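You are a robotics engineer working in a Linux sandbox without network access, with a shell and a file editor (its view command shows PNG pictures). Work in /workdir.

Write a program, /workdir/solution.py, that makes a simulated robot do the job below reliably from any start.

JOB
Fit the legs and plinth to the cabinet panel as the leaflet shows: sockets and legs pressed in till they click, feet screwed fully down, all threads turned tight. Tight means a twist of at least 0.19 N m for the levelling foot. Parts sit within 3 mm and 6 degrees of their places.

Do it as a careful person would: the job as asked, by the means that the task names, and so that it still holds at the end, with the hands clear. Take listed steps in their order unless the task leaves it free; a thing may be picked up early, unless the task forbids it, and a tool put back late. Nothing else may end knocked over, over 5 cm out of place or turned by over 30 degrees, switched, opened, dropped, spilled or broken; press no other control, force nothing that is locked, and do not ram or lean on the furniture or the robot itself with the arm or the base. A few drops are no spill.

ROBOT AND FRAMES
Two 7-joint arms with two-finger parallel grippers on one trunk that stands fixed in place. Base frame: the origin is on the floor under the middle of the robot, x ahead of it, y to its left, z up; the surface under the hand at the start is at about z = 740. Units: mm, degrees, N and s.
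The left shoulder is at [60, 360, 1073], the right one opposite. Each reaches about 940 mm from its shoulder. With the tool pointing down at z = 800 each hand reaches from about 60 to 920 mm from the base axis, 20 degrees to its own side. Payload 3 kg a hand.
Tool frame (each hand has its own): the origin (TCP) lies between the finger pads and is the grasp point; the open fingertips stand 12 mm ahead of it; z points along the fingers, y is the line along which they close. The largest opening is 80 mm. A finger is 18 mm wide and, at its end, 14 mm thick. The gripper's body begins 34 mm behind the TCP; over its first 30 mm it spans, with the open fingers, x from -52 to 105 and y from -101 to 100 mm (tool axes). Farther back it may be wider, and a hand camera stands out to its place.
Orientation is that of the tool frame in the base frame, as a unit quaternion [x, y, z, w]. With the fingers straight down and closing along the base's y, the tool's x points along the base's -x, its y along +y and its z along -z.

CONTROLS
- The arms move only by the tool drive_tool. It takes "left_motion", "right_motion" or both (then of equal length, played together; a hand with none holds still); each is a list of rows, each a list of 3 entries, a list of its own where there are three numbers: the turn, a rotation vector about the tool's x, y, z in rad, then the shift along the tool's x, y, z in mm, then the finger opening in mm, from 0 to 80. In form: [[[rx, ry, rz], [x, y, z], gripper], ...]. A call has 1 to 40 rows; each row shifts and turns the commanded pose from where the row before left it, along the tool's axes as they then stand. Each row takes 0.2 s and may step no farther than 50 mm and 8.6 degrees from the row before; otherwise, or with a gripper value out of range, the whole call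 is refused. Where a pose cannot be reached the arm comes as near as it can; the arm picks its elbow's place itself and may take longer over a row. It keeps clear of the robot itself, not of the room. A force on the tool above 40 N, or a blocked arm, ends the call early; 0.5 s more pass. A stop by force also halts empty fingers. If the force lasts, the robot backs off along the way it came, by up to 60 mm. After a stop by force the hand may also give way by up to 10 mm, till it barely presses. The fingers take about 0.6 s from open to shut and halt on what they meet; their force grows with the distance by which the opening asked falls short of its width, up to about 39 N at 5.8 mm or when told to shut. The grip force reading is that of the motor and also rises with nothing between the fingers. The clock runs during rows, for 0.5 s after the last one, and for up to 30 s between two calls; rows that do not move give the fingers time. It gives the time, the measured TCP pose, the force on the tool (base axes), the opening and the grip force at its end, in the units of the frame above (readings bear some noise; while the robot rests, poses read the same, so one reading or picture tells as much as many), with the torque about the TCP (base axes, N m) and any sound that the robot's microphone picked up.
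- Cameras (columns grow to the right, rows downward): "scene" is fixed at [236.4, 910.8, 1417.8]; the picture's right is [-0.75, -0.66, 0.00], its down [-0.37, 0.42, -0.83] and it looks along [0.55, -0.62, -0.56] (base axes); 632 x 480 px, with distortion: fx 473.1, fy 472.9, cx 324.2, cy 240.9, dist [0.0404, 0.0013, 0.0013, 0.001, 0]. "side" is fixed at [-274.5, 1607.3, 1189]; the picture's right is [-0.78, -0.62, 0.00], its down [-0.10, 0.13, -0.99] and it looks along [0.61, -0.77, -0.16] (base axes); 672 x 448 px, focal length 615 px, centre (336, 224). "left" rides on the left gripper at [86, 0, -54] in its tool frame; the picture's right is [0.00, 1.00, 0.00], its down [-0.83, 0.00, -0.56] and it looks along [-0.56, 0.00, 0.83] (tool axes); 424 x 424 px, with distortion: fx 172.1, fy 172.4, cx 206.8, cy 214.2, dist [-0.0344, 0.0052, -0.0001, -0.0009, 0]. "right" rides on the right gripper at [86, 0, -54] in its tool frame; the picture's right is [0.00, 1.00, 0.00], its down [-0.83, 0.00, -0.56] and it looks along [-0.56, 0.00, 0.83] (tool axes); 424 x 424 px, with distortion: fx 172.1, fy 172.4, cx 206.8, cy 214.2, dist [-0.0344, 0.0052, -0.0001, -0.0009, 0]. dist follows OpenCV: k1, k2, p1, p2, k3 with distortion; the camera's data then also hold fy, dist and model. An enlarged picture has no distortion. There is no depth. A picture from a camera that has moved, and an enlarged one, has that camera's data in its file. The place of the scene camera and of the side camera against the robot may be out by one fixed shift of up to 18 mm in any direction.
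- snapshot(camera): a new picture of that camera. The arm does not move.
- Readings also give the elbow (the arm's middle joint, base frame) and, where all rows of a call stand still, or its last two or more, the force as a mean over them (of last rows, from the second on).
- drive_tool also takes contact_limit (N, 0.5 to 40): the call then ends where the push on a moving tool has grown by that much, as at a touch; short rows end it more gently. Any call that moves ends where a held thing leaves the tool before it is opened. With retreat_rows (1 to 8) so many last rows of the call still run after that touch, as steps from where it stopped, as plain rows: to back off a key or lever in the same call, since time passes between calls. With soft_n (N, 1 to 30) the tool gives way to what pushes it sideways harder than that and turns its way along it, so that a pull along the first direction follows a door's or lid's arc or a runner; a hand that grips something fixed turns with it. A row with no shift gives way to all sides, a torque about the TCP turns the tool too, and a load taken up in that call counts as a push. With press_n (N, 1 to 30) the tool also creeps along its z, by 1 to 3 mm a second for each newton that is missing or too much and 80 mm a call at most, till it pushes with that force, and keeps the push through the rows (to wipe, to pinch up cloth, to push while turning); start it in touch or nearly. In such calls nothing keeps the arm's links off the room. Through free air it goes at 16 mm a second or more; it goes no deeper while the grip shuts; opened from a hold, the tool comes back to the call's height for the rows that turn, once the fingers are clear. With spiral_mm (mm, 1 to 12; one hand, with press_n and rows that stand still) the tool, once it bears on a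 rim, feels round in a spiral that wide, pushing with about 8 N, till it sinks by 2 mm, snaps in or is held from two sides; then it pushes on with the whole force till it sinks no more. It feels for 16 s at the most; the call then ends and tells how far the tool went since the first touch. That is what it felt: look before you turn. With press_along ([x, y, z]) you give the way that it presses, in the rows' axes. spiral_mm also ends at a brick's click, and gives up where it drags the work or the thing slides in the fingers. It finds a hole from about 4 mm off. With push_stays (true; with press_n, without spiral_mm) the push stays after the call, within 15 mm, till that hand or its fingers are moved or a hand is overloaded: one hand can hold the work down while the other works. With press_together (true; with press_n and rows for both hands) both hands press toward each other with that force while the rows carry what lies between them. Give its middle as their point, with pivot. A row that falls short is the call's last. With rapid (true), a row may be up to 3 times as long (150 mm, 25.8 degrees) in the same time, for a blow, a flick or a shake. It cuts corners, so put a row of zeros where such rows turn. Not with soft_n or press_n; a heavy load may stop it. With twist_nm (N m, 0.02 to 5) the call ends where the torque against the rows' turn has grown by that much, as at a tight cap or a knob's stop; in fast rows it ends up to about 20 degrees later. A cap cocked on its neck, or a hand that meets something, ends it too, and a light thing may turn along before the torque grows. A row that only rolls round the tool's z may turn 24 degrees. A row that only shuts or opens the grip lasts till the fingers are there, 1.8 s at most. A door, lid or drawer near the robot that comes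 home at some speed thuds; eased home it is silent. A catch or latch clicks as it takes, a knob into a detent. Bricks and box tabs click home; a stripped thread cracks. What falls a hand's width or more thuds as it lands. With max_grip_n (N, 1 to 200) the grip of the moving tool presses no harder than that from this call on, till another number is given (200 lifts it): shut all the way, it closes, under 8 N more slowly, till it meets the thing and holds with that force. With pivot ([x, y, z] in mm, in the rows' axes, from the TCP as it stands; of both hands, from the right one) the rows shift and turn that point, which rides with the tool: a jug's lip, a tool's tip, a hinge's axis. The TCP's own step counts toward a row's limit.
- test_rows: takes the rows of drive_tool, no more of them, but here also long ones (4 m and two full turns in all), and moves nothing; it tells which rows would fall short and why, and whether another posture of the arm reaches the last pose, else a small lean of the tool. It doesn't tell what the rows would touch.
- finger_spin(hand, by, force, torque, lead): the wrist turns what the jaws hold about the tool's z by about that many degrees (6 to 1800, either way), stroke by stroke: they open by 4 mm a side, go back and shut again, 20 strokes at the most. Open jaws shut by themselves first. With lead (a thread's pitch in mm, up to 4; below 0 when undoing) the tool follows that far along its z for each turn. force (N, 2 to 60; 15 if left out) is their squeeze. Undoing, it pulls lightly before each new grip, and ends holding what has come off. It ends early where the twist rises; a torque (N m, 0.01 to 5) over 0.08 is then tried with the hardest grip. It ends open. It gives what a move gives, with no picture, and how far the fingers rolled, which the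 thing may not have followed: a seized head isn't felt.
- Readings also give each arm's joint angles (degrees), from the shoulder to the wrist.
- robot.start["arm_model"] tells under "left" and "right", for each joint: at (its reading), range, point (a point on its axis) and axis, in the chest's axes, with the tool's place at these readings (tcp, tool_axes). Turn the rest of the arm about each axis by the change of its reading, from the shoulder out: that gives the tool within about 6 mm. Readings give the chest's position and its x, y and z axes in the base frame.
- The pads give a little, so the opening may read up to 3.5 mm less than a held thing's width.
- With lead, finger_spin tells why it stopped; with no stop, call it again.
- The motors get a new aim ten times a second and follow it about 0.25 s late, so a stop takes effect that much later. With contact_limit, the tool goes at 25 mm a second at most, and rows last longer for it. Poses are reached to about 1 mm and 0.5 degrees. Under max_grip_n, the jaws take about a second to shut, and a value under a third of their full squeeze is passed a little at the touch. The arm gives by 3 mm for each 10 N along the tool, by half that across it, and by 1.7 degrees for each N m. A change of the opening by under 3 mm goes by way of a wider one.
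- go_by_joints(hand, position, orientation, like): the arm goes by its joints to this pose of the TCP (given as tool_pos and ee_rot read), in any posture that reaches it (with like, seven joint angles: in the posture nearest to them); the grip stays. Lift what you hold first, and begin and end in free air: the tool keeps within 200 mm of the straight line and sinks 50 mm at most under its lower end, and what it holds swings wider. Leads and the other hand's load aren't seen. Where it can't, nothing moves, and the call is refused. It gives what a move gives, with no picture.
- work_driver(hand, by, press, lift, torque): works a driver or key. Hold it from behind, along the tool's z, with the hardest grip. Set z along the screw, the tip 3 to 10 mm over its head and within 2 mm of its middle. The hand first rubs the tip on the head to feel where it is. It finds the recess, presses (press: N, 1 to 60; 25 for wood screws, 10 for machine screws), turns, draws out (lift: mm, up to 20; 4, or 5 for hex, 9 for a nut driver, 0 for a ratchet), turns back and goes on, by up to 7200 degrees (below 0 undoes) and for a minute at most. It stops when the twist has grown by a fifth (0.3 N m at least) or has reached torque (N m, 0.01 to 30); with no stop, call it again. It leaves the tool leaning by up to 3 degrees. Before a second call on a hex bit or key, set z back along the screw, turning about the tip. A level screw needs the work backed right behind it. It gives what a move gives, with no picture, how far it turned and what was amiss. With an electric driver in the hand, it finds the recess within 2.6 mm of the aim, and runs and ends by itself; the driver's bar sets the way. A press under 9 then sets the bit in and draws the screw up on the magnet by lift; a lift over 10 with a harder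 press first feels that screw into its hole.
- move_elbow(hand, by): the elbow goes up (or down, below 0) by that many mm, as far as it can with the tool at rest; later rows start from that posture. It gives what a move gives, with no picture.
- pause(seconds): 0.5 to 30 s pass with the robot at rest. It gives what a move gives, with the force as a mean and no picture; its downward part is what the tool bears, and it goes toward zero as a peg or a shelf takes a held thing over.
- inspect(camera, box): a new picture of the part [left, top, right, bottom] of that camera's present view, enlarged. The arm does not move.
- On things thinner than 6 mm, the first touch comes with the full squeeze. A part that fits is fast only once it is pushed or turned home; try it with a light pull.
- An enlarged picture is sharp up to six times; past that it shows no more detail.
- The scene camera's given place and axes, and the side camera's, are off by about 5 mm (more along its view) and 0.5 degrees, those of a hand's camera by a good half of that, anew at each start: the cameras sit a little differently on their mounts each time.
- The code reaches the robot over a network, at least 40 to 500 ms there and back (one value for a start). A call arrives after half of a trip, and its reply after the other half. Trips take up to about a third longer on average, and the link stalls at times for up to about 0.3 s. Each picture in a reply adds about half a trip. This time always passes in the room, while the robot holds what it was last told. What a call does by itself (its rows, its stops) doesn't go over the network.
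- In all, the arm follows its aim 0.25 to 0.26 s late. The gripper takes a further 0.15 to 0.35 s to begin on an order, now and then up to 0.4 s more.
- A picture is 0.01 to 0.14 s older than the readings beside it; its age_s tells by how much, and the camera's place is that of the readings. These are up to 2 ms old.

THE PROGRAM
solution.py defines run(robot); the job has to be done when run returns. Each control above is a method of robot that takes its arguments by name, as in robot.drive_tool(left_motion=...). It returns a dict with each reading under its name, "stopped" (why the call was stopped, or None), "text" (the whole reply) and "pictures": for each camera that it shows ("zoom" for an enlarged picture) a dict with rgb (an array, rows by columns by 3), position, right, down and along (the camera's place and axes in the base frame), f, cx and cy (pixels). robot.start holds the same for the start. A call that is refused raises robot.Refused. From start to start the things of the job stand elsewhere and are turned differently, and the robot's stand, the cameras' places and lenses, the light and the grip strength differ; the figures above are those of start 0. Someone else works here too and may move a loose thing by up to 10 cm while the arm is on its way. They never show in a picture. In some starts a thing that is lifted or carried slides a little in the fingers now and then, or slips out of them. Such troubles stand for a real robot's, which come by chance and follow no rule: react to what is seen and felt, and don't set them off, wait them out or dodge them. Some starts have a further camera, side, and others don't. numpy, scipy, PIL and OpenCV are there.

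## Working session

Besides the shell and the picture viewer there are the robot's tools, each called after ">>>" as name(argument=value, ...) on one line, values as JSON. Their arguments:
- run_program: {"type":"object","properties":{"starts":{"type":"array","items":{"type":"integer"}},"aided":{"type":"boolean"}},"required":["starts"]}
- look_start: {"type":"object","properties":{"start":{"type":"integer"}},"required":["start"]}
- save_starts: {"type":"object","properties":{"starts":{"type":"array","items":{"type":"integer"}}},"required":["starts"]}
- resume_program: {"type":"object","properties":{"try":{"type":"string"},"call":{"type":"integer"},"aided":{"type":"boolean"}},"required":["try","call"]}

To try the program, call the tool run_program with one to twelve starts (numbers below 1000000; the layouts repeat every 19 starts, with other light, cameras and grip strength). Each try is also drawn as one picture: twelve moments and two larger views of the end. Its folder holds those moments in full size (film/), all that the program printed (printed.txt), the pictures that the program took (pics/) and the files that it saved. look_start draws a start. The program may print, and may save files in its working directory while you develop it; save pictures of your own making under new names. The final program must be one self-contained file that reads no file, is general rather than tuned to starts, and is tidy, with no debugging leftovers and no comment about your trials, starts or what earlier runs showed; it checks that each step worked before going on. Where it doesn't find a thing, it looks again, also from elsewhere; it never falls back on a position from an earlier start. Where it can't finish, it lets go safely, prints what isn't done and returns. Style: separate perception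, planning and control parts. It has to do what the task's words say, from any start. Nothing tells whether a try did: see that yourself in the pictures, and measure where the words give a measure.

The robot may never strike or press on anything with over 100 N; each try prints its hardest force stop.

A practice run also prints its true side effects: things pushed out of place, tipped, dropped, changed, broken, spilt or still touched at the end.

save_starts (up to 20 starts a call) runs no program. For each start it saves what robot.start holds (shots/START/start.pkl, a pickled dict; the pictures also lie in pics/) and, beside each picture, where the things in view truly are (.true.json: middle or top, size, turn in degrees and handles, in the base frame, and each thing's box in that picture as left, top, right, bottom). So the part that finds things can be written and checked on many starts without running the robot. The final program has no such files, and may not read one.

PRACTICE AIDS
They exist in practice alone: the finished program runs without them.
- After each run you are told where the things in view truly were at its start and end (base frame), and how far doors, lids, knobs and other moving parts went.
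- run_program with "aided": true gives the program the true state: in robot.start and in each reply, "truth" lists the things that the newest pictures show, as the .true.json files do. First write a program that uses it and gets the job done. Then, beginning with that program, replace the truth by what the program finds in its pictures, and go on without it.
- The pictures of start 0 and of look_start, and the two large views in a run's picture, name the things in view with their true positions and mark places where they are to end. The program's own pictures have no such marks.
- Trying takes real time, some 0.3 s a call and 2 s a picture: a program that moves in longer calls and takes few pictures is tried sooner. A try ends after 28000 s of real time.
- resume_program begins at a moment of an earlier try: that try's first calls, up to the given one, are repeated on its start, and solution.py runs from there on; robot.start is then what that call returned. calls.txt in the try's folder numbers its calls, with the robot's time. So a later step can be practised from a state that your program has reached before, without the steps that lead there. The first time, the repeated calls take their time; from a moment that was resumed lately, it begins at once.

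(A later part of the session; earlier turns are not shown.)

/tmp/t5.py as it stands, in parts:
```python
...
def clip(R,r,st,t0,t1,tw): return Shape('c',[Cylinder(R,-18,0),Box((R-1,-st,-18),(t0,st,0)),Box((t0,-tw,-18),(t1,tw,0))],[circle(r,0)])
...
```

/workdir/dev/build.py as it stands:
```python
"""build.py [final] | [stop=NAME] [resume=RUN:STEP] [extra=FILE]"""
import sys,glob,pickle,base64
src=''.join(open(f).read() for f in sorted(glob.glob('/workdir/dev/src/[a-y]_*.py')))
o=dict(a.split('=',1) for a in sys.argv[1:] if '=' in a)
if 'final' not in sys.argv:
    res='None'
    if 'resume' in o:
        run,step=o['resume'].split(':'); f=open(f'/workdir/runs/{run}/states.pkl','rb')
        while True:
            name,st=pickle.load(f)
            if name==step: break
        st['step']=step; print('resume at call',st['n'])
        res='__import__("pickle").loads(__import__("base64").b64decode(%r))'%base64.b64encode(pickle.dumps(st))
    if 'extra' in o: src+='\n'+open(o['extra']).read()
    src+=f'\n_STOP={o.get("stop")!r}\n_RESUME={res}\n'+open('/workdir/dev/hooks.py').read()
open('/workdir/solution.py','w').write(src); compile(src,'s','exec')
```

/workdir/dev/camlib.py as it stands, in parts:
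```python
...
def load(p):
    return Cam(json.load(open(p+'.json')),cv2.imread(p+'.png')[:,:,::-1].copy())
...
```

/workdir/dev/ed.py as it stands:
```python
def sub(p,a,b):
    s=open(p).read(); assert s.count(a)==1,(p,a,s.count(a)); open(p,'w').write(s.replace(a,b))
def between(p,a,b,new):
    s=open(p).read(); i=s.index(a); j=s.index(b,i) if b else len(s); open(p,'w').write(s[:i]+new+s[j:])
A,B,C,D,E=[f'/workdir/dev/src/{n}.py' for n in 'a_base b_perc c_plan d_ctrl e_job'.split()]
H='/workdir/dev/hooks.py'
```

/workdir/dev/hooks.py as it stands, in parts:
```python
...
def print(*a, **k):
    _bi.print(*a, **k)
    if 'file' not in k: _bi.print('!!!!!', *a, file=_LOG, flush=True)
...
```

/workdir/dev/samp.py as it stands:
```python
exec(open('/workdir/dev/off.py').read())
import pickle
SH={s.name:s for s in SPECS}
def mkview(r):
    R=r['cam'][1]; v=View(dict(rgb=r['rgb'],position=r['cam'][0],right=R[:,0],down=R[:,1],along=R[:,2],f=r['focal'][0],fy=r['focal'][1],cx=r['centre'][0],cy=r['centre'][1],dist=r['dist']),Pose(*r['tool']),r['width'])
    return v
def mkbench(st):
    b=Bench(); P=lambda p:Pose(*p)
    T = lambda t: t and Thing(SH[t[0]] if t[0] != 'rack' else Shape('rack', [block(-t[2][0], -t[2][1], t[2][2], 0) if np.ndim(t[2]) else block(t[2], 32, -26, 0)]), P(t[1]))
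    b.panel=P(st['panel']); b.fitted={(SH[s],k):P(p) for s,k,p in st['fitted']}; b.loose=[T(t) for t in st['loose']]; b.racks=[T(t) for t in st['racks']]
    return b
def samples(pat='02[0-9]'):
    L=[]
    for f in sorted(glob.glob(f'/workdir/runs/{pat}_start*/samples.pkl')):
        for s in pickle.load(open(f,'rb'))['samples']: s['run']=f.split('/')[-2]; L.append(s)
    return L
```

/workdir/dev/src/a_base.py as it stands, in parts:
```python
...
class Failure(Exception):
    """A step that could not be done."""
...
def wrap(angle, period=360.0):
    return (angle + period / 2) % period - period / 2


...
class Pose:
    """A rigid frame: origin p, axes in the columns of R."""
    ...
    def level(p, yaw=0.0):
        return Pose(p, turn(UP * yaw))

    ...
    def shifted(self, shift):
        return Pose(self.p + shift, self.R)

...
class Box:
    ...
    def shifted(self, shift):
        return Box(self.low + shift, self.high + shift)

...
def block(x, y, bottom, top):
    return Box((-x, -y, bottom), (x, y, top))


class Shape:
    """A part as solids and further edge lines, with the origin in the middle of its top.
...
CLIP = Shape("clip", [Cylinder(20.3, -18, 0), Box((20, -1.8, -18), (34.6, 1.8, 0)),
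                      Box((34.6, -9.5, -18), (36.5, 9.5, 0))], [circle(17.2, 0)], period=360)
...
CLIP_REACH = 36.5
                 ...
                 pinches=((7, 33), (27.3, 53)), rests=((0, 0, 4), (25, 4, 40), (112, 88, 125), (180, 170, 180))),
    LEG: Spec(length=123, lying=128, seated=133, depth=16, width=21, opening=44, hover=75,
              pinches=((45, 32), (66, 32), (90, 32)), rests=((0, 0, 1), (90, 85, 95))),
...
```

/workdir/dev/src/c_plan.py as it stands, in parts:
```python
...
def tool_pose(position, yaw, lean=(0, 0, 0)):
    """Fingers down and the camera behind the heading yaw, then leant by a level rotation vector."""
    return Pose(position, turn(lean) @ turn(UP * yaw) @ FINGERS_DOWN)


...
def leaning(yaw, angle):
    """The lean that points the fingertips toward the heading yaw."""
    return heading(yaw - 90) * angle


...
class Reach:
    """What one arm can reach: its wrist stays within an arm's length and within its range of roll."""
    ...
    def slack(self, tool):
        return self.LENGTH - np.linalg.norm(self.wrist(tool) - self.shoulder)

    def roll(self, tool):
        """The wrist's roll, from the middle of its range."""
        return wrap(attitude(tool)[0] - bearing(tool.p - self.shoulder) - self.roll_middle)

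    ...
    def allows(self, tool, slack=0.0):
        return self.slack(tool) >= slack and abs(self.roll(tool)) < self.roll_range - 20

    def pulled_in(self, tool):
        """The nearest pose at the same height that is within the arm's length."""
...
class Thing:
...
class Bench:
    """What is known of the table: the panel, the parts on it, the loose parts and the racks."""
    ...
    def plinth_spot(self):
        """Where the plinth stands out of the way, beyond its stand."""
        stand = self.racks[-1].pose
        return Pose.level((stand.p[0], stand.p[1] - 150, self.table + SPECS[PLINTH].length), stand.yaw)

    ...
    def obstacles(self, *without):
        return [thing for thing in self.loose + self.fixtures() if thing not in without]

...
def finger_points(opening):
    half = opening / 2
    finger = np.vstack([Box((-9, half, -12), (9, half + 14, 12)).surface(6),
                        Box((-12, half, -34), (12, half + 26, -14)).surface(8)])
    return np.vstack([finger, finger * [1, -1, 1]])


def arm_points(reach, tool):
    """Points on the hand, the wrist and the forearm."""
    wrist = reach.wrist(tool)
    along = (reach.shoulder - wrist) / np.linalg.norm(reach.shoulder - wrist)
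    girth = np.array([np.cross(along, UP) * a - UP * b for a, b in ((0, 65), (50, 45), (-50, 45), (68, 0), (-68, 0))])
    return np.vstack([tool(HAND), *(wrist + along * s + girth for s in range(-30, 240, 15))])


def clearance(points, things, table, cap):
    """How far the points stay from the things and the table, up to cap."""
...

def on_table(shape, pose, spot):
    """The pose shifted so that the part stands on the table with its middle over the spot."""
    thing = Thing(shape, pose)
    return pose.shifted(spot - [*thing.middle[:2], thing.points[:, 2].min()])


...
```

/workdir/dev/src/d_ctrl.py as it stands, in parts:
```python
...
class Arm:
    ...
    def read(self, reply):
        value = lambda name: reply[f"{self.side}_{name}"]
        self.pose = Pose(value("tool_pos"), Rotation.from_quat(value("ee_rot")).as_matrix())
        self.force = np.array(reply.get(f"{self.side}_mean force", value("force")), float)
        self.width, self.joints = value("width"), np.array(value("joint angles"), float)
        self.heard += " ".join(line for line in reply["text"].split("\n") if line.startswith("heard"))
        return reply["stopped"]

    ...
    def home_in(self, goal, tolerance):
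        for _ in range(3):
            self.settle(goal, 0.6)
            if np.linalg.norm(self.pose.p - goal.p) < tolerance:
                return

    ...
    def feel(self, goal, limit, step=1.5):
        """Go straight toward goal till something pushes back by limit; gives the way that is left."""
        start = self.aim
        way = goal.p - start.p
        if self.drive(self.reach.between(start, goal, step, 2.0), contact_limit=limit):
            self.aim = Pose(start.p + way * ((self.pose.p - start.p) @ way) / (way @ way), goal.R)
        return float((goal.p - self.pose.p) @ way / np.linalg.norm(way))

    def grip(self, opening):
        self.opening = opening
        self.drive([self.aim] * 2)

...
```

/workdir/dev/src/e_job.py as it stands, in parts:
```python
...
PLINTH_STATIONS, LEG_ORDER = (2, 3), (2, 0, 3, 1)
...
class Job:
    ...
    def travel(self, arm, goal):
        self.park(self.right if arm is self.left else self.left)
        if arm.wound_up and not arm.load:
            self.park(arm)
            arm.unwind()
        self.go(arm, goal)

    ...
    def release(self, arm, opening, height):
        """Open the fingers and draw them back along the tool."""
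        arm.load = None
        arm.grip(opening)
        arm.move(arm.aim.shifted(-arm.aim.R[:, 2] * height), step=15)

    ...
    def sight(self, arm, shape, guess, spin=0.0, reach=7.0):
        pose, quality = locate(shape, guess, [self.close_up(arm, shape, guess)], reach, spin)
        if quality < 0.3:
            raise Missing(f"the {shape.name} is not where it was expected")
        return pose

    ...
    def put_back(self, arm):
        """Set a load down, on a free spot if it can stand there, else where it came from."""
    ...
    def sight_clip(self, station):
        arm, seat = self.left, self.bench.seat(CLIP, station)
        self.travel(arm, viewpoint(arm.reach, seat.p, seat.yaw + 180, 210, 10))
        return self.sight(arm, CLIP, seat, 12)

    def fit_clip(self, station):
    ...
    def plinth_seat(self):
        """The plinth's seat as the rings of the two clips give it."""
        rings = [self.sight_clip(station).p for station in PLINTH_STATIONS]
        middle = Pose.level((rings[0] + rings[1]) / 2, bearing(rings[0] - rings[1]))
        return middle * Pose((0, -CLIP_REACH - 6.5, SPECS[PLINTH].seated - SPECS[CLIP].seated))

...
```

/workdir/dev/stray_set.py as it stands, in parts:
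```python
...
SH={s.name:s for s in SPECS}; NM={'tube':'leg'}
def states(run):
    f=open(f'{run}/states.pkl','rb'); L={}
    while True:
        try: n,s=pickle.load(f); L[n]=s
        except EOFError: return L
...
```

```bash
cd /workdir; for s in 124 125 126 127 128 129; do echo "== $s"; grep -E "DROP|STRAYS|TUMBLED|RELAY|!!!|VERDICT" runs/028_start$s/log.txt | cut -c1-170; done
```

```text
== 124
   DROP socket [772.58 361.82 827.17] 21 29
!!!!! the first socket: the socket was let go
   STRAYS socket [773. 355. 759.] [797. 892. 759.]
   TUMBLED socket [771.57 363.37 778.97] tilt 0.8 q 0.56 est-true [-0.43  1.37 -0.03] yaw 0.1 truetilt 0
   RELAY foot [707.  18. 761.] t0 ('L', 'y-58 l0', 53, '->', [630.0, 670.0, 783.0], 'y-58 l0', 0, 0.0) 1s
!!!!! leg 2: the fingers did not close on the leg
   STRAYS leg [842. 532. 759.] [965. 700. 759.] [908. 613. 759.]
   TUMBLED leg [840.82 531.24 807.87] tilt 0.1 q 0.45 est-true [-0.18  1.24  1.87] yaw -32.5 truetilt 0
   RELAY clip [ 625. -119.  748.] t0 ('R', 'y-56 l17', 40.5, '->', [590.0, -70.0, 757.0], 'y-26 l17', 0, 0.0) 1s
   DROP clip [589.4   71.53 915.27] 16 21
!!!!! clip 4: the clip was let go
   STRAYS clip [599.  24. 775.] [599.  22. 759.] [530. 766. 759.]
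   TUMBLED clip [598.47  25.02 748.96] tilt 0.6 q 0.58 est-true [ 0.29  1.07 -0.01] yaw -0.1 truetilt 0
   RELAY clip [598.  25. 749.] t0 ('R', 'y96 l11', 40.5, '->', [590.0, -70.0, 757.0], 'y66 l11', 0, 0.0) 1s
   DROP clip [589.15  33.11 870.07] 12 21
!!!!! clip 4: the clip was let go
   STRAYS clip [581.   1. 759.] [530. 259. 759.] [ 800. -500.  759.] [586.  23. 775.]
   TUMBLED clip [587.71  21.19 749.02] tilt 0.5 q 0.59 est-true [0.57 0.48 0.04] yaw 0.5 truetilt 0
   RELAY clip [588.  21. 749.] t0 ('R', 'y74 l11', 40.5, '->', [590.0, -70.0, 757.0], 'y14 l11', 0, 0.0) 1s
   DROP clip [589.41 109.34 958.27] 21 21
!!!!! clip 4: the clip was let go
   STRAYS clip [786. 281. 775.]
   TUMBLED clip [742.51 244.25 794.1 ] tilt 84.0 q -0.13 est-true [-52.15 116.85 -10.04] yaw -28.7 truetilt 0
   RELAY foot [742. -62. 761.] t0 ('R', 'y24 l0', 53, '->', [590.0, -70.0, 783.0], 'y24 l0', 0, 0.0) 1s
   DROP foot [631.68 -67.86 793.67] 9 13
!!!!! foot 1: the foot was let go
   STRAYS foot [626. -68. 759.] [797. 889. 759.]
   TUMBLED foot [630.97 -67.41 762.05] tilt 0.3 q 0.69 est-true [-1.03  0.59  0.05] yaw -16.3 truetilt 0
   RELAY foot [ 719. -138.  761.] t0 ('R', 'y-71 l29', 53, '->', [630.0, -70.0, 783.0], 'y-41 l29', 0, 0.0) 5s
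   DROP foot [ 679.98 -108.62  813.67] 5 11
!!!!! foot 4: the foot was let go
   STRAYS foot [ 692. -119.  759.] [ 788. -485.  759.] [530. 259. 759.]
   TUMBLED foot [ 688.4  -112.5   762.64] tilt 72.1 q 0.39 est-true [0.4  0.5  0.64] yaw -44.2 truetilt 72
   RELAY foot [ 688. -113.  763.] t72 ('R', 'y147 l23', 31, '->', [717.0, -62.0, 767.0], 'y147 l20', 72, 72) 13s
   TUMBLED foot [704.5  -43.   762.32] tilt 72.5 q 0.54 est-true [-0.5  -0.    0.32] yaw -30.7 truetilt 72
   RELAY foot [704. -43. 762.] t73 ('R', 'y146 l10', 53, '->', [630.0, -70.0, 783.0], 'y176 l62', 1, 0) 2s
   RELAY foot [867. -50. 761.] t0 ('R', 'y6 l29', 53, '->', [630.0, -70.0, 783.0], 'y6 l29', 0, 0.0) 1s
!!!!! the plinth: the plinth did not stay in its place
!!!!! the plinth: the clip is not where it was expected
!!!!! the plinth: the clip is not where it was expected
!!!!! the plinth: the clip is not where it was expected
!!!!! the plinth: the clip is not where it was expected
!!!!! the plinth: the clip is not where it was expected
!!!!! Not done: the plinth
VERDICT socket:4 1.0 tube:4 1.5 clip:2 5.6 foot:4 2.6 cabinet_plinth:1 2.0 clip yaws [2, -44]
== 125
   DROP leg [701.99 392.14 888.51] 12 34
!!!!! leg 4: the leg was let go
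   STRAYS leg [653. 364. 759.] [530. 250. 759.] [593. 364. 759.]
   TUMBLED leg [637.57 363.2  756.  ] tilt 90.1 q 0.48 est-true [-0.43  0.2   0.  ] yaw 0.0 truetilt 90
   RELAY leg [638. 363. 756.] t90 ('L', 'y-0 l12', 32, '->', [639.0, 670.0, 755.0], 'y-0 l0', 90, 90) 14s
   TUMBLED leg [700.06 671.52 755.89] tilt 90.0 q 0.49 est-true [ 0.06 -0.48 -0.11] yaw -0.3 truetilt 90
   RELAY leg [700. 672. 756.] t90 ('L', 'y-0 l25', 32, '->', [630.0, 670.0, 862.0], 'y120 l65', 0, 0) 4s
   RELAY clip [ 612. -133.  748.] t0 ('R', 'y132 l48', 40.5, '->', [590.0, -70.0, 757.0], 'y162 l48', 0, 0.0) 4s
   DROP clip [ 602.34 -108.02  768.75] 4 9
!!!!! clip 4: the clip was let go
   STRAYS clip [ 590. -101.  759.] [953. 244. 759.] [938. 352. 759.] [802. 279. 775.]
   TUMBLED clip [ 590.21 -101.17  749.16] tilt 0.8 q 0.49 est-true [0.35 0.91 0.18] yaw 0.2 truetilt 0
   RELAY foot [ 686. -132.  761.] t0 ('R', 'y-70 l29', 53, '->', [650.0, -50.0, 783.0], 'y-40 l29', 0, 0.0) 5s
!!!!! foot 1: the foot is not where it was expected
   STRAYS foot [620.  22. 759.] [530. 805. 759.]
   TUMBLED foot [625.36  19.41 761.74] tilt 0.5 q 0.66 est-true [ 0.36 -0.59 -0.26] yaw -14.1 truetilt 0
   RELAY foot [793. -32. 761.] t0 ('R', 'y39 l5', 53, '->', [650.0, -50.0, 783.0], 'y39 l5', 0, 0.0) 1s
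   DROP foot [662.68 -48.07 793.7 ] 11 13
!!!!! foot 4: the foot was let go
   STRAYS foot [659. -53. 759.] [ 794. -494.  759.]
   TUMBLED foot [662.36 -47.97 762.1 ] tilt 0.4 q 0.7 est-true [0.36 1.03 0.1 ] yaw -29.5 truetilt 0
   RELAY foot [ 878. -143.  761.] t0 None 2s
   RELAY foot [ 878. -143.  761.] t0 ('R', 'y-0 l17', 53, '->', [650.0, -50.0, 783.0], 'y-0 l17', 0, 0.0) 1s
   DROP foot [678.27 -62.31 794.1 ] 17 20
!!!!! foot 2: the foot was let go
   STRAYS foot [674. -65. 759.] [788. 883. 759.]
   TUMBLED foot [677.69 -61.86 761.92] tilt 0.3 q 0.69 est-true [ 0.69  0.14 -0.08] yaw -38.5 truetilt 0
!!!!! All parts are fitted.
VERDICT socket:4 0.9 tube:4 0.9 clip:2 1.3 foot:4 1.4 cabinet_plinth:1 0.4 clip yaws [0, 0]
== 126
   DROP socket [708.92 148.33 811.84] 27 30
!!!!! the first socket: the socket was let go
   STRAYS socket [713. 148. 760.] [530. 763. 760.]
   TUMBLED socket [708.16 149.23 778.57] tilt 0.5 q 0.61 est-true [ 0.16  0.23 -0.43] yaw -0.5 truetilt 0
!!!!! the first socket: the socket did not go in
   RELAY clip [605. 100. 749.] t0 ('L', 'y-128 l0', 40.5, '->', [610.0, 810.0, 758.0], 'y-128 l0', 0, 0.0) 0s
   DROP clip [606.91 599.74 863.54] 37 53
!!!!! moving the panel: the clip was let go
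   STRAYS clip [608. 601. 760.] [872. -20. 760.] [720. 133. 776.]
   TUMBLED clip [606.8  599.26 748.95] tilt 0.6 q 0.55 est-true [ 0.16  0.27 -0.07] yaw 0.6 truetilt 0
   RELAY foot [842.  22. 762.] t0 ('L', 'y-23 l23', 53, '->', [610.0, 810.0, 784.0], 'y-23 l23', 0, 0.0) 9s
   RELAY foot [ 713. -123.  762.] t0 ('R', 'y-70 l17', 53, '->', [630.0, -50.0, 784.0], 'y-40 l17', 0, 0.0) 3s
   RELAY foot [873. -64. 762.] t0 ('R', 'y5 l29', 53, '->', [630.0, -50.0, 784.0], 'y5 l29', 0, 0.0) 1s
!!!!! All parts are fitted.
VERDICT socket:4 1.4 tube:4 1.4 clip:2 2.2 foot:4 2.3 cabinet_plinth:1 1.4 clip yaws [-2, -2]
== 127
   DROP socket [631.83 243.08 809.41] 15 29
!!!!! the first socket: the socket was let go
   STRAYS socket [632. 250. 760.] [788. 892. 760.] [530. 805. 760.]
   TUMBLED socket [631.26 243.23 778.9 ] tilt 0.7 q 0.63 est-true [ 0.26  0.23 -0.1 ] yaw -0.1 truetilt 0
   RELAY foot [868.   2. 762.] t0 ('L', 'y156 l35', 53, '->', [630.0, 670.0, 784.0], 'y126 l35', 0, 0.0) 3s
   DROP leg [759.45 444.01 892.61] 10 29
!!!!! leg 2: the leg was let go
   STRAYS leg [716. 439. 760.] [656. 439. 760.]
   TUMBLED leg [694.85 439.9  773.77] tilt 90.2 q 0.44 est-true [-1.15 -0.1  -0.23] yaw -1.2 truetilt 90
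   RELAY leg [695. 440. 774.] t90 ('L', 'y2 l25', 32, '->', [690.0, 791.0, 863.0], 'y-88 l64', 1, 0) 8s
   RELAY clip [ 598. -126.  749.] t0 ('R', 'y-60 l11', 40.5, '->', [590.0, -70.0, 758.0], 'y-30 l11', 0, 0.0) 1s
   DROP clip [ 598.05 -104.06  798.24] 3 7
!!!!! clip 4: the clip was let go
   STRAYS clip [ 599. -104.  760.] [962. 223. 760.] [530. 805. 760.] [777. 106. 776.]
   TUMBLED clip [ 598.95 -104.26  749.65] tilt 0.7 q 0.48 est-true [0.06 0.37 0.68] yaw -0.1 truetilt 0
   RELAY foot [ 699. -132.  762.] t0 ('R', 'y-70 l29', 53, '->', [630.0, -50.0, 784.0], 'y-40 l29', 0, 0.0) 5s
   DROP foot [655.54 -82.18 793.3 ] 6 10
!!!!! foot 4: the foot was let go
   STRAYS foot [650. -80. 760.] [536. 280. 760.] [ 791. -188.  760.]
   TUMBLED foot [654.94 -80.96 762.55] tilt 0.5 q 0.7 est-true [-0.06  1.04  0.55] yaw 36.6 truetilt 0
   RELAY foot [ 802. -144.  762.] t0 ('R', 'y121 l48', 53, '->', [630.0, -50.0, 784.0], 'y-179 l48', 0, 0.0) 7s
!!!!! All parts are fitted.
VERDICT socket:4 0.7 tube:4 1.2 clip:2 1.0 foot:4 1.3 cabinet_plinth:1 1.2 clip yaws [0, 0]
== 128
   DROP socket [674.65 283.22 811.85] 13 32
!!!!! the first socket: the socket was let go
   STRAYS socket [677. 292. 760.] [800. 892. 760.]
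   TUMBLED socket [673.51 283.1  778.54] tilt 0.6 q 0.61 est-true [ 0.51  0.1  -0.46] yaw -0.4 truetilt 0
   RELAY clip [ 644. -121.  749.] t0 None 6s
   DROP clip [618.6  -10.66 778.75] 11 25
!!!!! clip 4: the clip was let go
   STRAYS clip [620. -11. 760.] [807. 273. 776.]
   TUMBLED clip [618.74 -10.94 749.66] tilt 0.3 q 0.58 est-true [-0.19 -0.94  0.7 ] yaw -0.5 truetilt 0
   RELAY foot [ 716. -116.  762.] t0 ('R', 'y35 l0', 53, '->', [630.0, -50.0, 784.0], 'y35 l0', 0, 0.0) 1s
   RELAY foot [816. -37. 762.] t0 ('R', 'y38 l11', 53, '->', [650.0, -50.0, 784.0], 'y38 l11', 0, 0.0) 1s
   RELAY foot [ 810. -126.  762.] t0 ('R', 'y32 l0', 53, '->', [650.0, -50.0, 784.0], 'y32 l0', 0, 0.0) 1s
   DROP foot [ 762.15 -100.84  794.75] 5 15
!!!!! foot 2: the foot was let go
   STRAYS foot [ 764. -104.  760.] [803. 895. 760.]
   TUMBLED foot [ 762.42 -101.35  762.62] tilt 0.4 q 0.72 est-true [ 0.42 -0.35  0.62] yaw 13.7 truetilt 0
   RELAY foot [ 762. -101.  763.] t0 ('R', 'y20 l0', 53, '->', [630.0, -50.0, 784.0], 'y20 l0', 0, 0.0) 1s
!!!!! All parts are fitted.
VERDICT socket:4 2.0 tube:4 2.0 clip:2 2.2 foot:4 2.0 cabinet_plinth:1 1.3 clip yaws [1, 1]
== 129
   DROP socket [641.96 327.69 809.44] 9 30
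!!!!! the first socket: the socket was let go
   STRAYS socket [647. 349. 760.]
   TUMBLED socket [646.22 341.95 767.42] tilt 31.1 q 0.55 est-true [ 0.22 -0.05  0.42] yaw -0.1 truetilt 31
   RELAY socket [646. 342. 767.] t31 ('L', 'y68 l16', 33, '->', [630.0, 670.0, 781.0], 'y8 l18', 0, 0) 7s
   DROP leg [693.28 380.51 892.55] 17 29
!!!!! leg 2: the leg was let go
   STRAYS leg [695. 382. 760.] [791. 886. 760.]
   TUMBLED leg [691.83 380.81 801.74] tilt 0.3 q 0.54 est-true [-0.17 -0.19  0.74] yaw -1.3 truetilt 0
   RELAY clip [ 614. -117.  749.] t0 None 6s
   RELAY foot [805. -35. 762.] t0 ('R', 'y24 l5', 53, '->', [630.0, -50.0, 784.0], 'y24 l5', 0, 0.0) 1s
   DROP foot [601.44  77.59 914.14] 14 21
!!!!! foot 4: the foot was let go
   STRAYS foot [ 578. -107.  760.]
   TUMBLED foot [ 576.   -111.63  762.09] tilt 71.7 q 0.57 est-true [0.   0.37 0.09] yaw 7.2 truetilt 72
   RELAY foot [ 576. -112.  762.] t72 ('R', 'y72 l40', 53, '->', [650.0, -50.0, 784.0], 'y72 l32', 0, 0) 2s
   RELAY foot [891. -74. 762.] t0 ('R', 'y-176 l35', 53, '->', [630.0, -50.0, 784.0], 'y-176 l35', 0, 0.0) 1s
   DROP foot [590.1  277.87 984.34] 29 29
!!!!! foot 2: the foot was let go
   STRAYS foot [533.  43. 760.] [536. 280. 760.]
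   TUMBLED foot [571.38  81.23 773.87] tilt 51.6 q -0.34 est-true [ -15.62  -55.77 -112.13] yaw 35.9 truetilt 0
   TUMBLED foot [588.02 280.2  779.1 ] tilt 175.7 q -0.06 est-true [  -0.98    1.2  -114.9 ] yaw -2.4 truetilt 0
!!!!! All parts are fitted.
VERDICT socket:4 2.0 tube:4 2.0 clip:2 1.2 foot:4 2.1 cabinet_plinth:1 0.2 clip yaws [-1, -1]
```

```bash
cd /workdir && grep -B5 -A3 "fingers did not close" runs/028_start124/log.txt runs/027_start107/log.txt | cut -d- -f2- | cut -c1-200; grep -h "did not close" runs/02[3-8]*/log.txt | wc -l; grep -B3 "socket did not go in" runs/028_start126/log.txt | cut -c1-200;  grep -h -E "CONTACT" runs/027*/log.txt | grep -E " 4 (row|in)" | cut -c1-190 | head
```

```text
 311   locate leg [842.03 531.04 867.17] d[ 0.03 -0.62  0.  ] yaw0.3 dang0.0 tilt0.0 q0.55 est-true [ 1.03  1.04 -0.33] yaw 0.3 truetilt 0
 312 l n2 [842.  531.  895.2] y0 l0.0 e[-0.5  0.2 -0.1] a0.3 F[ 0.5 -0.6 -0.9] w43.8 j[-15,66,6,-6] 
 313 l n3 [842.  531.  884.2] y0 l0.0 e[0.5 0.4 0.4] a0.4 F[ 0.2 -1.   0.8] w43.8 j[-15,67,6,-6] 
 314 l n7 [842.  531.  851.2] y0 l0.0 e[-0.1 -0.  -1.9] a0.3 F[-0.2  0.  -0.3] w43.8 j[-15,68,6,-6] 6 
 315 l n2 [842.  531.  851.2] y0 l0.0 e[ 0.4  0.1 -1.1] a0.3 F[0.1 0.  0.3] w30.3 j[-15,68,6,-6] 
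runs/028_start124/log.txt:!!!!! leg 2: the fingers did not close on the leg
 316 l n2 [842.  531.  851.2] y0 l0.0 e[ 0.4  0.2 -1. ] a0.3 F[ 0.  -0.1 -0. ] w42.4 j[-15,68,6,-6] 
 317 l n10 [837.4 530.  971.2] y0 l0.0 e[-0.   0.8 -1.2] a0.3 F[ 0.8  0.1 -0.1] w42.4 j[-15,60,6,-5] 
 318 l n13 [ 652.7  184.7 1033.2] y-0 l0.0 e[-0.1  0.2 -2.4] a0.3 F[ 0.   0.  -0.3] w42.4 j[1,14,17,-5] 
-
 228   locate leg [613.39 530.48 867.56] d[0.39 0.48 0.  ] yaw0.0 dang0.0 tilt0.0 q0.58 est-true [0.39 0.48 0.06] yaw 0.0 truetilt 0
 229 l n2 [613.4 530.5 895.6] y0 l0.0 e[ 0.3 -0.2  0.5] a0.1 F[ 0.2  0.4 -0.6] w44.4 j[-15,19,-2,1] 
 230 l n3 [613.4 530.5 884.6] y0 l0.0 e[0.4 0.1 0.8] a0.2 F[0.7 0.9 0.2] w44.4 j[-15,20,-2,1] 
 231 l n7 [613.4 530.5 851.6] y0 l0.0 e[ 0.6 -0.3 -1.4] a0.4 F[ 0.5  0.2 -0.2] w44.4 j[-15,24,-2,1] 6 
 232 l n2 [613.4 530.5 851.6] y0 l0.0 e[ 0.6 -0.3 -1.3] a0.4 F[-0.3 -0.  -0. ] w29.9 j[-15,24,-2,1] 
runs/027_start107/log.txt:!!!!! leg 3: the fingers did not close on the leg
 233 l n2 [613.4 530.5 851.6] y0 l0.0 e[ 0.6 -0.3 -1.3] a0.4 F[ 0.3 -0.  -0. ] w42.0 j[-15,24,-2,1] 
 234 l n9 [613.4 530.5 971.6] y0 l0.0 e[ 0.3  0.  -1. ] a0.4 F[-0.2  0.3 -0.7] w42.0 j[-15,12,-2,1] 
 235 l n12 [ 655.6  194.1 1033.6] y-0 l0.0 e[-2.1 -3.2  0.6] a0.4 F[-0.2  0.2 -0.5] w42.0 j[5,14,11,-3] 
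3
 116 l n3 [714.3 124.  787.9] y-90 l0.3 e[ 2.5 -0.6  7.1] a0.1 F[-1.   1.2 11.8] w33.7 j[-6,53,31,-34] 
 117 l n2 [716.8 123.4 799. ] y-90 l0.3 e[ 0.  -0.5 -0.3] a0.1 F[0.  0.5 0.1] w33.7 j[-6,53,32,-34] 
 118 l n4 [716.8 123.4 830. ] y-90 l0.3 e[ 1.4 -1.  -1.8] a0.1 F[-0.4  0.2  0.5] w33.4 j[-7,50,33,-32] 
!!!!! the first socket: the socket did not go in
 329 l n43 [797.5 129.5 978.8] y-2 l0.0 e[ -93.6  304.4 -171.5] a17.2 F[-0.8 -1.1  3. ] w52.0 j[12,41,-20,21] 4 row 20 (left hand): CONTACT
 452 r n21 [689.9  56.  912.6] y-1 l0.1 e[  39.4 -253.1  -10. ] a0.8 F[-0.1 -0.4 -2.2] w12.0 j[56,51,-54,45] 4 row 3 (right hand): CONTACT
```

```bash
cd /workdir && cat dev/t_free.py | head -30; cat > /tmp/t3.py <<'E'
__name__='x'
exec(open('/workdir/dev/stray_set.py').read())
start=pickle.load(open('shots/0/start.pkl','rb'))
RS=[Reach(start,s) for s in ('left','right')]
print([ (r.roll_middle,r.roll_range) for r in RS])
def bench_of(st):
    b=Bench(); b.panel=Pose(*st['panel'])
    b.fitted={(SH[s],k):Pose(*p) for s,k,p in st['fitted']}
    b.racks=[Thing(Shape('rack',[block(-t[2][0],-t[2][1],t[2][2],0)]),Pose(*t[1])) for t in st['racks']]
    b.loose=[Thing(SH[t[0]],Pose(*t[1])) for t in st['loose']]
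    return b
b=bench_of(states('runs/028_start124')['the plinth'])
for aside in (0,1):
  if aside: b.loose[0].pose=b.plinth_spot()
  for station in (2,3):
    seat=b.seat(CLIP,station); things=[t for t in b.obstacles() if not(t.shape is CLIP)]
    for yaw in (-90,-60,-30,0,30,60,90):
        out=[]
        for lean in range(58,80,4):
            h=seat*Pose.level((0,0,0),yaw)*tool_pose((CLIP_REACH+1,0,-5),0,leaning(180,lean))
            r=RS[1]
            out.append(f"{lean}: s{r.slack(h):4.0f} r{r.roll(h):4.0f} c{clearance(arm_points(r,h),things,b.table,30):3.0f} f{clearance(h(finger_points(22)),things,b.table,30):3.0f}")
        print(aside,station,yaw,*out,sep=' | ')
E
python /tmp/t3.py
```

```text
exec(open('/workdir/dev/samp.py').read())
from multiprocessing import Pool
S=samples(sys.argv[1] if len(sys.argv)>1 else '02[0-9]')
def one(i):
    s=S[i]; b=mkbench(s['state']); shape=SH[s['shape']]; views=[mkview(r) for r in s['views']]
    for v in views: v.screens+=[(t.shape,t.pose) for t in b.obstacles(*b.racks) if t.shape is not PANEL]
    t0=time.process_time(); T=Tumbled(shape,views,b.floor); pose,q=T.find(s['target']); t=s['truth']
    c=pose({'clip':[8,0,-9]}.get(shape.name,-UP*SPECS[shape].length/2))
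    ims=[cv2.resize(overlay(v,[(shape.whole,pose)],1,.55,2.5),(250,250),interpolation=cv2.INTER_AREA) for v in views[:2]]
    cv2.putText(ims[0],str(i),(3,18),0,.6,(255,0,0),2)
    return f"{i} {shape.name} err{(c-t['centre']).round(1)} tilt {pose.tilt:.1f}/{t['tilt']} dyaw {wrap(pose.yaw-t['yaw'],180):.0f} q{q:.2f} mis{T.misfit(pose(T.middle)[None],pose.R[None])[0]:.2f} {time.process_time()-t0:.0f}s",ims
if __name__=='__main__':
    idx=[int(a) for a in sys.argv[2:]] or range(len(S))
    with Pool(os.cpu_count()) as p: R=p.map(one,idx)
    for r,_ in R: print(r)
    tile([im for _,ims in R for im in ims][:48],8)
[(-45.0, 164.0), (45.0, 164.0)]
0 | 2 | -90 | 58: s  42 r 106 c-12 f  9 | 62: s  42 r 106 c -7 f  9 | 66: s  43 r 106 c-10 f  9 | 70: s  43 r 106 c -8 f 10 | 74: s  43 r 106 c -9 f 10 | 78: s  42 r 106 c -9 f 10
0 | 2 | -60 | 58: s  44 r 137 c -3 f  8 | 62: s  41 r 137 c -3 f  8 | 66: s  36 r 137 c -8 f  8 | 70: s  30 r 137 c -5 f  8 | 74: s  30 r 137 c -3 f  7 | 78: s  35 r 137 c -8 f  7
0 | 2 | -30 | 58: s  37 r 168 c -3 f  8 | 62: s  38 r 168 c -3 f  8 | 66: s  39 r 168 c  4 f  8 | 70: s  39 r 168 c  6 f  8 | 74: s  39 r 168 c  2 f  7 | 78: s  38 r 168 c -2 f  7
0 | 2 | 0 | 58: s -27 r-161 c -3 f  9 | 62: s -28 r-161 c -3 f  9 | 66: s -29 r-161 c  4 f  9 | 70: s -31 r-161 c  1 f 10 | 74: s -33 r-161 c -6 f 10 | 78: s -36 r-161 c -4 f 10
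0 | 2 | 30 | 58: s-132 r-130 c -3 f  8 | 62: s-136 r-130 c -3 f  8 | 66: s-141 r-130 c  4 f  8 | 70: s-145 r-130 c  8 f  8 | 74: s-150 r-130 c -1 f  7 | 78: s-155 r-130 c -4 f  7
0 | 2 | 60 | 58: s-238 r-101 c -3 f  8 | 62: s-246 r-101 c -3 f  8 | 66: s-255 r-101 c  4 f  8 | 70: s-262 r-101 c  9 f  8 | 74: s-270 r-101 c  7 f  7 | 78: s-277 r-101 c -2 f  7
0 | 2 | 90 | 58: s-315 r -72 c -3 f  9 | 62: s-327 r -72 c -3 f  9 | 66: s-339 r -72 c  4 f  9 | 70: s-349 r -72 c  9 f 10 | 74: s-359 r -72 c  7 f 10 | 78: s-369 r -72 c -2 f 10
0 | 3 | -90 | 58: s 202 r  97 c -3 f  9 | 62: s 203 r  97 c -3 f  9 | 66: s 203 r  97 c  4 f  9 | 70: s 202 r  97 c  9 f 10 | 74: s 201 r  97 c  7 f 10 | 78: s 199 r  97 c -2 f 10
0 | 3 | -60 | 58: s 209 r 129 c -3 f  8 | 62: s 205 r 129 c -3 f  8 | 66: s 202 r 129 c  4 f  8 | 70: s 202 r 129 c  9 f  8 | 74: s 206 r 129 c  7 f  7 | 78: s 210 r 129 c -2 f  7
0 | 3 | -30 | 58: s 213 r 160 c -3 f  8 | 62: s 213 r 160 c -3 f  8 | 66: s 213 r 160 c  4 f  8 | 70: s 213 r 160 c  9 f  8 | 74: s 213 r 160 c  7 f  7 | 78: s 212 r 160 c -2 f  7
0 | 3 | 0 | 58: s 164 r-168 c -3 f  9 | 62: s 164 r-168 c -3 f  9 | 66: s 162 r-168 c  4 f  9 | 70: s 160 r-168 c  9 f 10 | 74: s 158 r-168 c  7 f 10 | 78: s 155 r-168 c -2 f 10
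0 | 3 | 30 | 58: s  66 r-138 c -3 f  8 | 62: s  62 r-138 c -3 f  8 | 66: s  57 r-138 c  4 f  8 | 70: s  53 r-138 c  6 f  8 | 74: s  48 r-138 c  2 f  7 | 78: s  42 r-138 c -2 f  7
0 | 3 | 60 | 58: s -40 r-108 c -3 f  8 | 62: s -48 r-108 c -3 f  8 | 66: s -56 r-108 c -1 f  8 | 70: s -64 r-108 c  1 f  8 | 74: s -72 r-108 c -3 f  7 | 78: s -79 r-108 c -8 f  7
0 | 3 | 90 | 58: s-124 r -79 c-12 f  9 | 62: s-135 r -79 c -7 f  9 | 66: s-146 r -79 c-10 f  9 | 70: s-157 r -79 c -9 f 10 | 74: s-167 r -79 c -9 f 10 | 78: s-176 r -79 c -9 f 10
1 | 2 | -90 | 58: s  42 r 106 c-12 f  9 | 62: s  42 r 106 c -7 f  9 | 66: s  43 r 106 c-10 f  9 | 70: s  43 r 106 c -8 f 10 | 74: s  43 r 106 c -9 f 10 | 78: s  42 r 106 c -9 f 10
1 | 2 | -60 | 58: s  44 r 137 c -3 f  8 | 62: s  41 r 137 c -3 f  8 | 66: s  36 r 137 c -8 f  8 | 70: s  30 r 137 c -5 f  8 | 74: s  30 r 137 c -3 f  7 | 78: s  35 r 137 c -8 f  7
1 | 2 | -30 | 58: s  37 r 168 c -3 f  8 | 62: s  38 r 168 c -3 f  8 | 66: s  39 r 168 c  4 f  8 | 70: s  39 r 168 c  6 f  8 | 74: s  39 r 168 c  2 f  7 | 78: s  38 r 168 c -2 f  7
1 | 2 | 0 | 58: s -27 r-161 c -3 f  9 | 62: s -28 r-161 c -3 f  9 | 66: s -29 r-161 c  4 f  9 | 70: s -31 r-161 c  9 f 10 | 74: s -33 r-161 c  7 f 10 | 78: s -36 r-161 c -2 f 10
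1 | 2 | 30 | 58: s-132 r-130 c -3 f  8 | 62: s-136 r-130 c -3 f  8 | 66: s-141 r-130 c  4 f  8 | 70: s-145 r-130 c  9 f  8 | 74: s-150 r-130 c  7 f  7 | 78: s-155 r-130 c -2 f  7
1 | 2 | 60 | 58: s-238 r-101 c -3 f  8 | 62: s-246 r-101 c -3 f  8 | 66: s-255 r-101 c  4 f  8 | 70: s-262 r-101 c  9 f  8 | 74: s-270 r-101 c  7 f  7 | 78: s-277 r-101 c -2 f  7
1 | 2 | 90 | 58: s-315 r -72 c -3 f  9 | 62: s-327 r -72 c -3 f  9 | 66: s-339 r -72 c  4 f  9 | 70: s-349 r -72 c  9 f 10 | 74: s-359 r -72 c  7 f 10 | 78: s-369 r -72 c -2 f 10
1 | 3 | -90 | 58: s 202 r  97 c -3 f  9 | 62: s 203 r  97 c -3 f  9 | 66: s 203 r  97 c  4 f  9 | 70: s 202 r  97 c  9 f 10 | 74: s 201 r  97 c  7 f 10 | 78: s 199 r  97 c -2 f 10
1 | 3 | -60 | 58: s 209 r 129 c -3 f  8 | 62: s 205 r 129 c -3 f  8 | 66: s 202 r 129 c  4 f  8 | 70: s 202 r 129 c  9 f  8 | 74: s 206 r 129 c  7 f  7 | 78: s 210 r 129 c -2 f  7
1 | 3 | -30 | 58: s 213 r 160 c -3 f  8 | 62: s 213 r 160 c -3 f  8 | 66: s 213 r 160 c  4 f  8 | 70: s 213 r 160 c  9 f  8 | 74: s 213 r 160 c  7 f  7 | 78: s 212 r 160 c -2 f  7
1 | 3 | 0 | 58: s 164 r-168 c -3 f  9 | 62: s 164 r-168 c -3 f  9 | 66: s 162 r-168 c  4 f  9 | 70: s 160 r-168 c  9 f 10 | 74: s 158 r-168 c  7 f 10 | 78: s 155 r-168 c -2 f 10
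1 | 3 | 30 | 58: s  66 r-138 c -3 f  8 | 62: s  62 r-138 c -3 f  8 | 66: s  57 r-138 c  4 f  8 | 70: s  53 r-138 c  6 f  8 | 74: s  48 r-138 c  2 f  7 | 78: s  42 r-138 c -2 f  7
1 | 3 | 60 | 58: s -40 r-108 c -3 f  8 | 62: s -48 r-108 c -3 f  8 | 66: s -56 r-108 c -1 f  8 | 70: s -64 r-108 c  1 f  8 | 74: s -72 r-108 c -3 f  7 | 78: s -79 r-108 c -8 f  7
1 | 3 | 90 | 58: s-124 r -79 c-12 f  9 | 62: s-135 r -79 c -7 f  9 | 66: s-146 r -79 c-10 f  9 | 70: s-157 r -79 c -9 f 10 | 74: s-167 r -79 c -9 f 10 | 78: s-176 r -79 c -9 f 10
```

```bash
cd /workdir && sed -i 's/range(58,80,4)/range(38,50,2)/; s/tool_pose((CLIP_REACH+1,0,-5),0,leaning(180,lean))/tool_pose((CLIP_REACH+3,0,-2),180,leaning(180,lean))/; s/for aside in (0,1)/for aside in (0,)/; s/(-90,-60,-30,0,30,60,90)/(-120,-90,-60,-30,-15,0,15,30,60,90)/' /tmp/t3.py && python /tmp/t3.py
```

```text
[(-45.0, 164.0), (45.0, 164.0)]
0 | 2 | -120 | 38: s -20 r-105 c -5 f 11 | 40: s -19 r-105 c -4 f 11 | 42: s -18 r-105 c -2 f 11 | 44: s -17 r-105 c -3 f 11 | 46: s -16 r-105 c -7 f 11 | 48: s -15 r-105 c -8 f 11
0 | 2 | -90 | 38: s  31 r -74 c-15 f 11 | 40: s  33 r -74 c-10 f 11 | 42: s  35 r -74 c -6 f 11 | 44: s  37 r -74 c -9 f 11 | 46: s  39 r -74 c-13 f 11 | 48: s  40 r -74 c-14 f 11
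0 | 2 | -60 | 38: s  45 r -43 c  3 f 11 | 40: s  47 r -43 c  0 f 11 | 42: s  48 r -43 c -0 f 11 | 44: s  49 r -43 c -3 f 11 | 46: s  50 r -43 c -7 f 11 | 48: s  51 r -43 c -8 f 11
0 | 2 | -30 | 38: s  26 r -11 c  5 f 11 | 40: s  28 r -11 c  7 f 11 | 42: s  30 r -11 c  9 f 11 | 44: s  32 r -11 c 11 f 11 | 46: s  34 r -11 c 11 f 11 | 48: s  35 r -11 c  8 f 11
0 | 2 | -15 | 38: s   3 r   4 c  5 f 11 | 40: s   4 r   4 c  7 f 11 | 42: s   6 r   4 c  9 f 11 | 44: s   8 r   4 c 11 f 11 | 46: s   9 r   4 c 11 f 11 | 48: s  10 r   4 c  8 f 11
0 | 2 | 0 | 38: s -30 r  19 c  5 f 11 | 40: s -29 r  19 c  7 f 11 | 42: s -28 r  19 c  9 f 11 | 44: s -28 r  19 c 11 f 11 | 46: s -27 r  19 c 11 f 11 | 48: s -27 r  19 c  8 f 11
0 | 2 | 15 | 38: s -69 r  35 c  5 f 11 | 40: s -70 r  35 c  7 f 11 | 42: s -70 r  35 c  9 f 11 | 44: s -71 r  35 c 11 f 11 | 46: s -71 r  35 c 11 f 11 | 48: s -72 r  35 c  8 f 11
0 | 2 | 30 | 38: s-112 r  50 c  5 f 11 | 40: s-114 r  50 c  7 f 11 | 42: s-115 r  50 c  9 f 11 | 44: s-117 r  50 c 11 f 11 | 46: s-119 r  50 c 11 f 11 | 48: s-121 r  50 c  8 f 11
0 | 2 | 60 | 38: s-193 r  79 c  5 f 11 | 40: s-198 r  79 c  7 f 11 | 42: s-203 r  79 c  9 f 11 | 44: s-207 r  79 c 11 f 11 | 46: s-212 r  79 c 11 f 11 | 48: s-217 r  79 c  8 f 11
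0 | 2 | 90 | 38: s-252 r 108 c  5 f 11 | 40: s-258 r 108 c  7 f 11 | 42: s-265 r 108 c  9 f 11 | 44: s-272 r 108 c 11 f 11 | 46: s-279 r 108 c 11 f 11 | 48: s-285 r 108 c  8 f 11
0 | 3 | -120 | 38: s 134 r-114 c -4 f 11 | 40: s 134 r-114 c -3 f 11 | 42: s 134 r-114 c -2 f 11 | 44: s 134 r-114 c -3 f 11 | 46: s 134 r-114 c -4 f 11 | 48: s 134 r-114 c -4 f 11
0 | 3 | -90 | 38: s 194 r -83 c  5 f 11 | 40: s 196 r -83 c  7 f 11 | 42: s 198 r -83 c  9 f 11 | 44: s 199 r -83 c 11 f 11 | 46: s 200 r -83 c 11 f 11 | 48: s 202 r -83 c  8 f 11
0 | 3 | -60 | 38: s 216 r -51 c  5 f 11 | 40: s 217 r -51 c  7 f 11 | 42: s 218 r -51 c  9 f 11 | 44: s 219 r -51 c 11 f 11 | 46: s 219 r -51 c 11 f 11 | 48: s 219 r -51 c  8 f 11
0 | 3 | -30 | 38: s 207 r -19 c  5 f 11 | 40: s 209 r -19 c  7 f 11 | 42: s 211 r -19 c  9 f 11 | 44: s 212 r -19 c 11 f 11 | 46: s 213 r -19 c 11 f 11 | 48: s 214 r -19 c  8 f 11
0 | 3 | -15 | 38: s 190 r  -4 c  5 f 11 | 40: s 191 r  -4 c  7 f 11 | 42: s 193 r  -4 c  9 f 11 | 44: s 194 r  -4 c 11 f 11 | 46: s 195 r  -4 c 11 f 11 | 48: s 197 r  -4 c  8 f 11
0 | 3 | 0 | 38: s 162 r  12 c  5 f 11 | 40: s 163 r  12 c  7 f 11 | 42: s 164 r  12 c  9 f 11 | 44: s 164 r  12 c 11 f 11 | 46: s 165 r  12 c 11 f 11 | 48: s 166 r  12 c  8 f 11
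0 | 3 | 15 | 38: s 125 r  27 c  5 f 11 | 40: s 125 r  27 c  7 f 11 | 42: s 125 r  27 c  9 f 11 | 44: s 125 r  27 c 11 f 11 | 46: s 125 r  27 c 11 f 11 | 48: s 124 r  27 c  8 f 11
0 | 3 | 30 | 38: s  84 r  42 c  5 f 11 | 40: s  83 r  42 c  7 f 11 | 42: s  81 r  42 c  9 f 11 | 44: s  80 r  42 c 11 f 11 | 46: s  78 r  42 c 11 f 11 | 48: s  76 r  42 c  8 f 11
0 | 3 | 60 | 38: s   2 r  72 c  3 f 11 | 40: s  -3 r  72 c  0 f 11 | 42: s  -7 r  72 c -0 f 11 | 44: s -11 r  72 c -3 f 11 | 46: s -15 r  72 c -7 f 11 | 48: s -20 r  72 c -8 f 11
0 | 3 | 90 | 38: s -62 r 101 c-15 f 11 | 40: s -69 r 101 c-10 f 11 | 42: s -75 r 101 c -6 f 11 | 44: s -82 r 101 c -9 f 11 | 46: s -88 r 101 c-13 f 11 | 48: s -95 r 101 c-14 f 11
```

```bash
cd /workdir && cat > /tmp/e.py <<'E'
exec(open('/workdir/dev/ed.py').read())
sub(A,'seated=133, depth=16,','seated=133, depth=14,')
sub(C,'''def on_table(shape''','''def plan_pinch(reach, bench, station, skew):
    """A leaning tool pose whose closing fingers turn the clip on this leg from skew toward its place, or None."""
    seat, goal = bench.seat(CLIP, station), skew - np.clip(skew, -30, 30)
    things = [thing for thing in bench.obstacles() if thing.shape is not CLIP]
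    for yaw in sorted(range(-90, 91, 5), key=lambda yaw: abs(yaw - (goal + skew) / 2)):
        head = (CLIP_REACH, (CLIP_REACH - 1) * np.sin(np.radians(goal - yaw)), -2)
        tool = seat * Pose.level((0, 0, 0), yaw) * tool_pose(head, 180, leaning(180, 45))
        if (max(abs(yaw - skew), abs(yaw - goal)) < 48 and reach.allows(tool, 0)
                and clearance(arm_points(reach, tool), things, bench.table, 10) > 5):
            return tool
    return None


def on_table(shape''')
sub(E,'''        return self.sight(arm, CLIP, seat, 12)
''','''        return self.sight(arm, CLIP, seat, 120)

    def align_clip(self, station):
        """See that a clip's head points at the plinth's place, turning it on its leg if need be; gives its pose."""
        arm = self.right
        for _ in range(6):
            pose = self.sight_clip(station)
            skew = wrap(pose.yaw - self.bench.seat(CLIP, station).yaw)
            if abs(skew) < 4:
                return pose
            self.put_back(arm)
            tool = plan_pinch(arm.reach, self.bench, station, skew)
            if tool is None:
                break
            arm.opening = 80.0
            self.travel(arm, arm.reach.pulled_in(tool.shifted(-tool.R[:, 2] * 45)))
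            arm.home_in(tool.shifted(-tool.R[:, 2] * 25), 1.5)
            arm.feel(tool, 5, step=4)
            arm.grip(20)
            self.release(arm, 40, 45)
        raise Failure("a clip cannot be turned toward the plinth's place")
''')
sub(E,'rings = [self.sight_clip(station).p for station in PLINTH_STATIONS]','rings = [self.align_clip(station).p for station in PLINTH_STATIONS]')
E
python /tmp/e.py && python dev/build.py resume=028_start124:"the plinth"
```

```text
resume at call 743
```

```bash
cd /workdir && sed -n '740,747p' runs/028_start124/calls.txt | cut -c1-160; grep -A3 "===== the plinth" runs/028_start124/log.txt | cut -c1-160;  grep -B3 "===== the plinth" runs/028_start124/log.txt | cut -c1-160
```

```text
740 2177.7 s drive_tool
741 2179.5 s drive_tool
742 2182.9 s drive_tool
743 2184.3 s drive_tool
744 2191.4 s drive_tool
745 2191.6 s inspect
746 2194.7 s drive_tool
747 2194.9 s inspect
===== the plinth call 743 clock 2184.3 cpu 377
 744 l n27 [799.1 108.9 976.3] y94 l9.6 e[-0.6  0.4 -0.8] a0.1 F[-0.7 -0.5  0.6] w0.0 j[24,60,-7,-3] 
 745   locate clip [794.54 132.39 805.17] d[-2.8  -1.97  0.  ] yaw-83.1 dang1.0 tilt0.0 q0.47 est-true [-0.5   0.45 -1.83] yaw 0.9 truetilt 0
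 746 l n8 [591.3  85.6 976.9] y96 l10.0 e[ 0.3 -0.7  1. ] a0.3 F[-0.3  0.   0.4] w0.0 j[69,23,-43,8] 
 741 l n2 [573.8 253.8 932.8] y-84 l0.0 e[-0.3 -0.6  0.2] a0.3 F[ 0.1  0.1 -0. ] w0.0 j[-5,8,16,-4] 
 742 l n17 [573.8 253.8 912.6] y-84 l0.0 e[-0.2 -0.   7.1] a0.3 F[-0.4  0.4  0.8] w0.0 j[-4,9,16,-4] 5 row 14 (left hand): CONTACT
 743 l n4 [573.8 253.8 964.7] y-84 l0.0 e[ 0.   0.2 -0.1] a0.3 F[ 0.9 -0.3  0.3] w0.0 j[-5,4,17,-2] 
===== the plinth call 743 clock 2184.3 cpu 377
```

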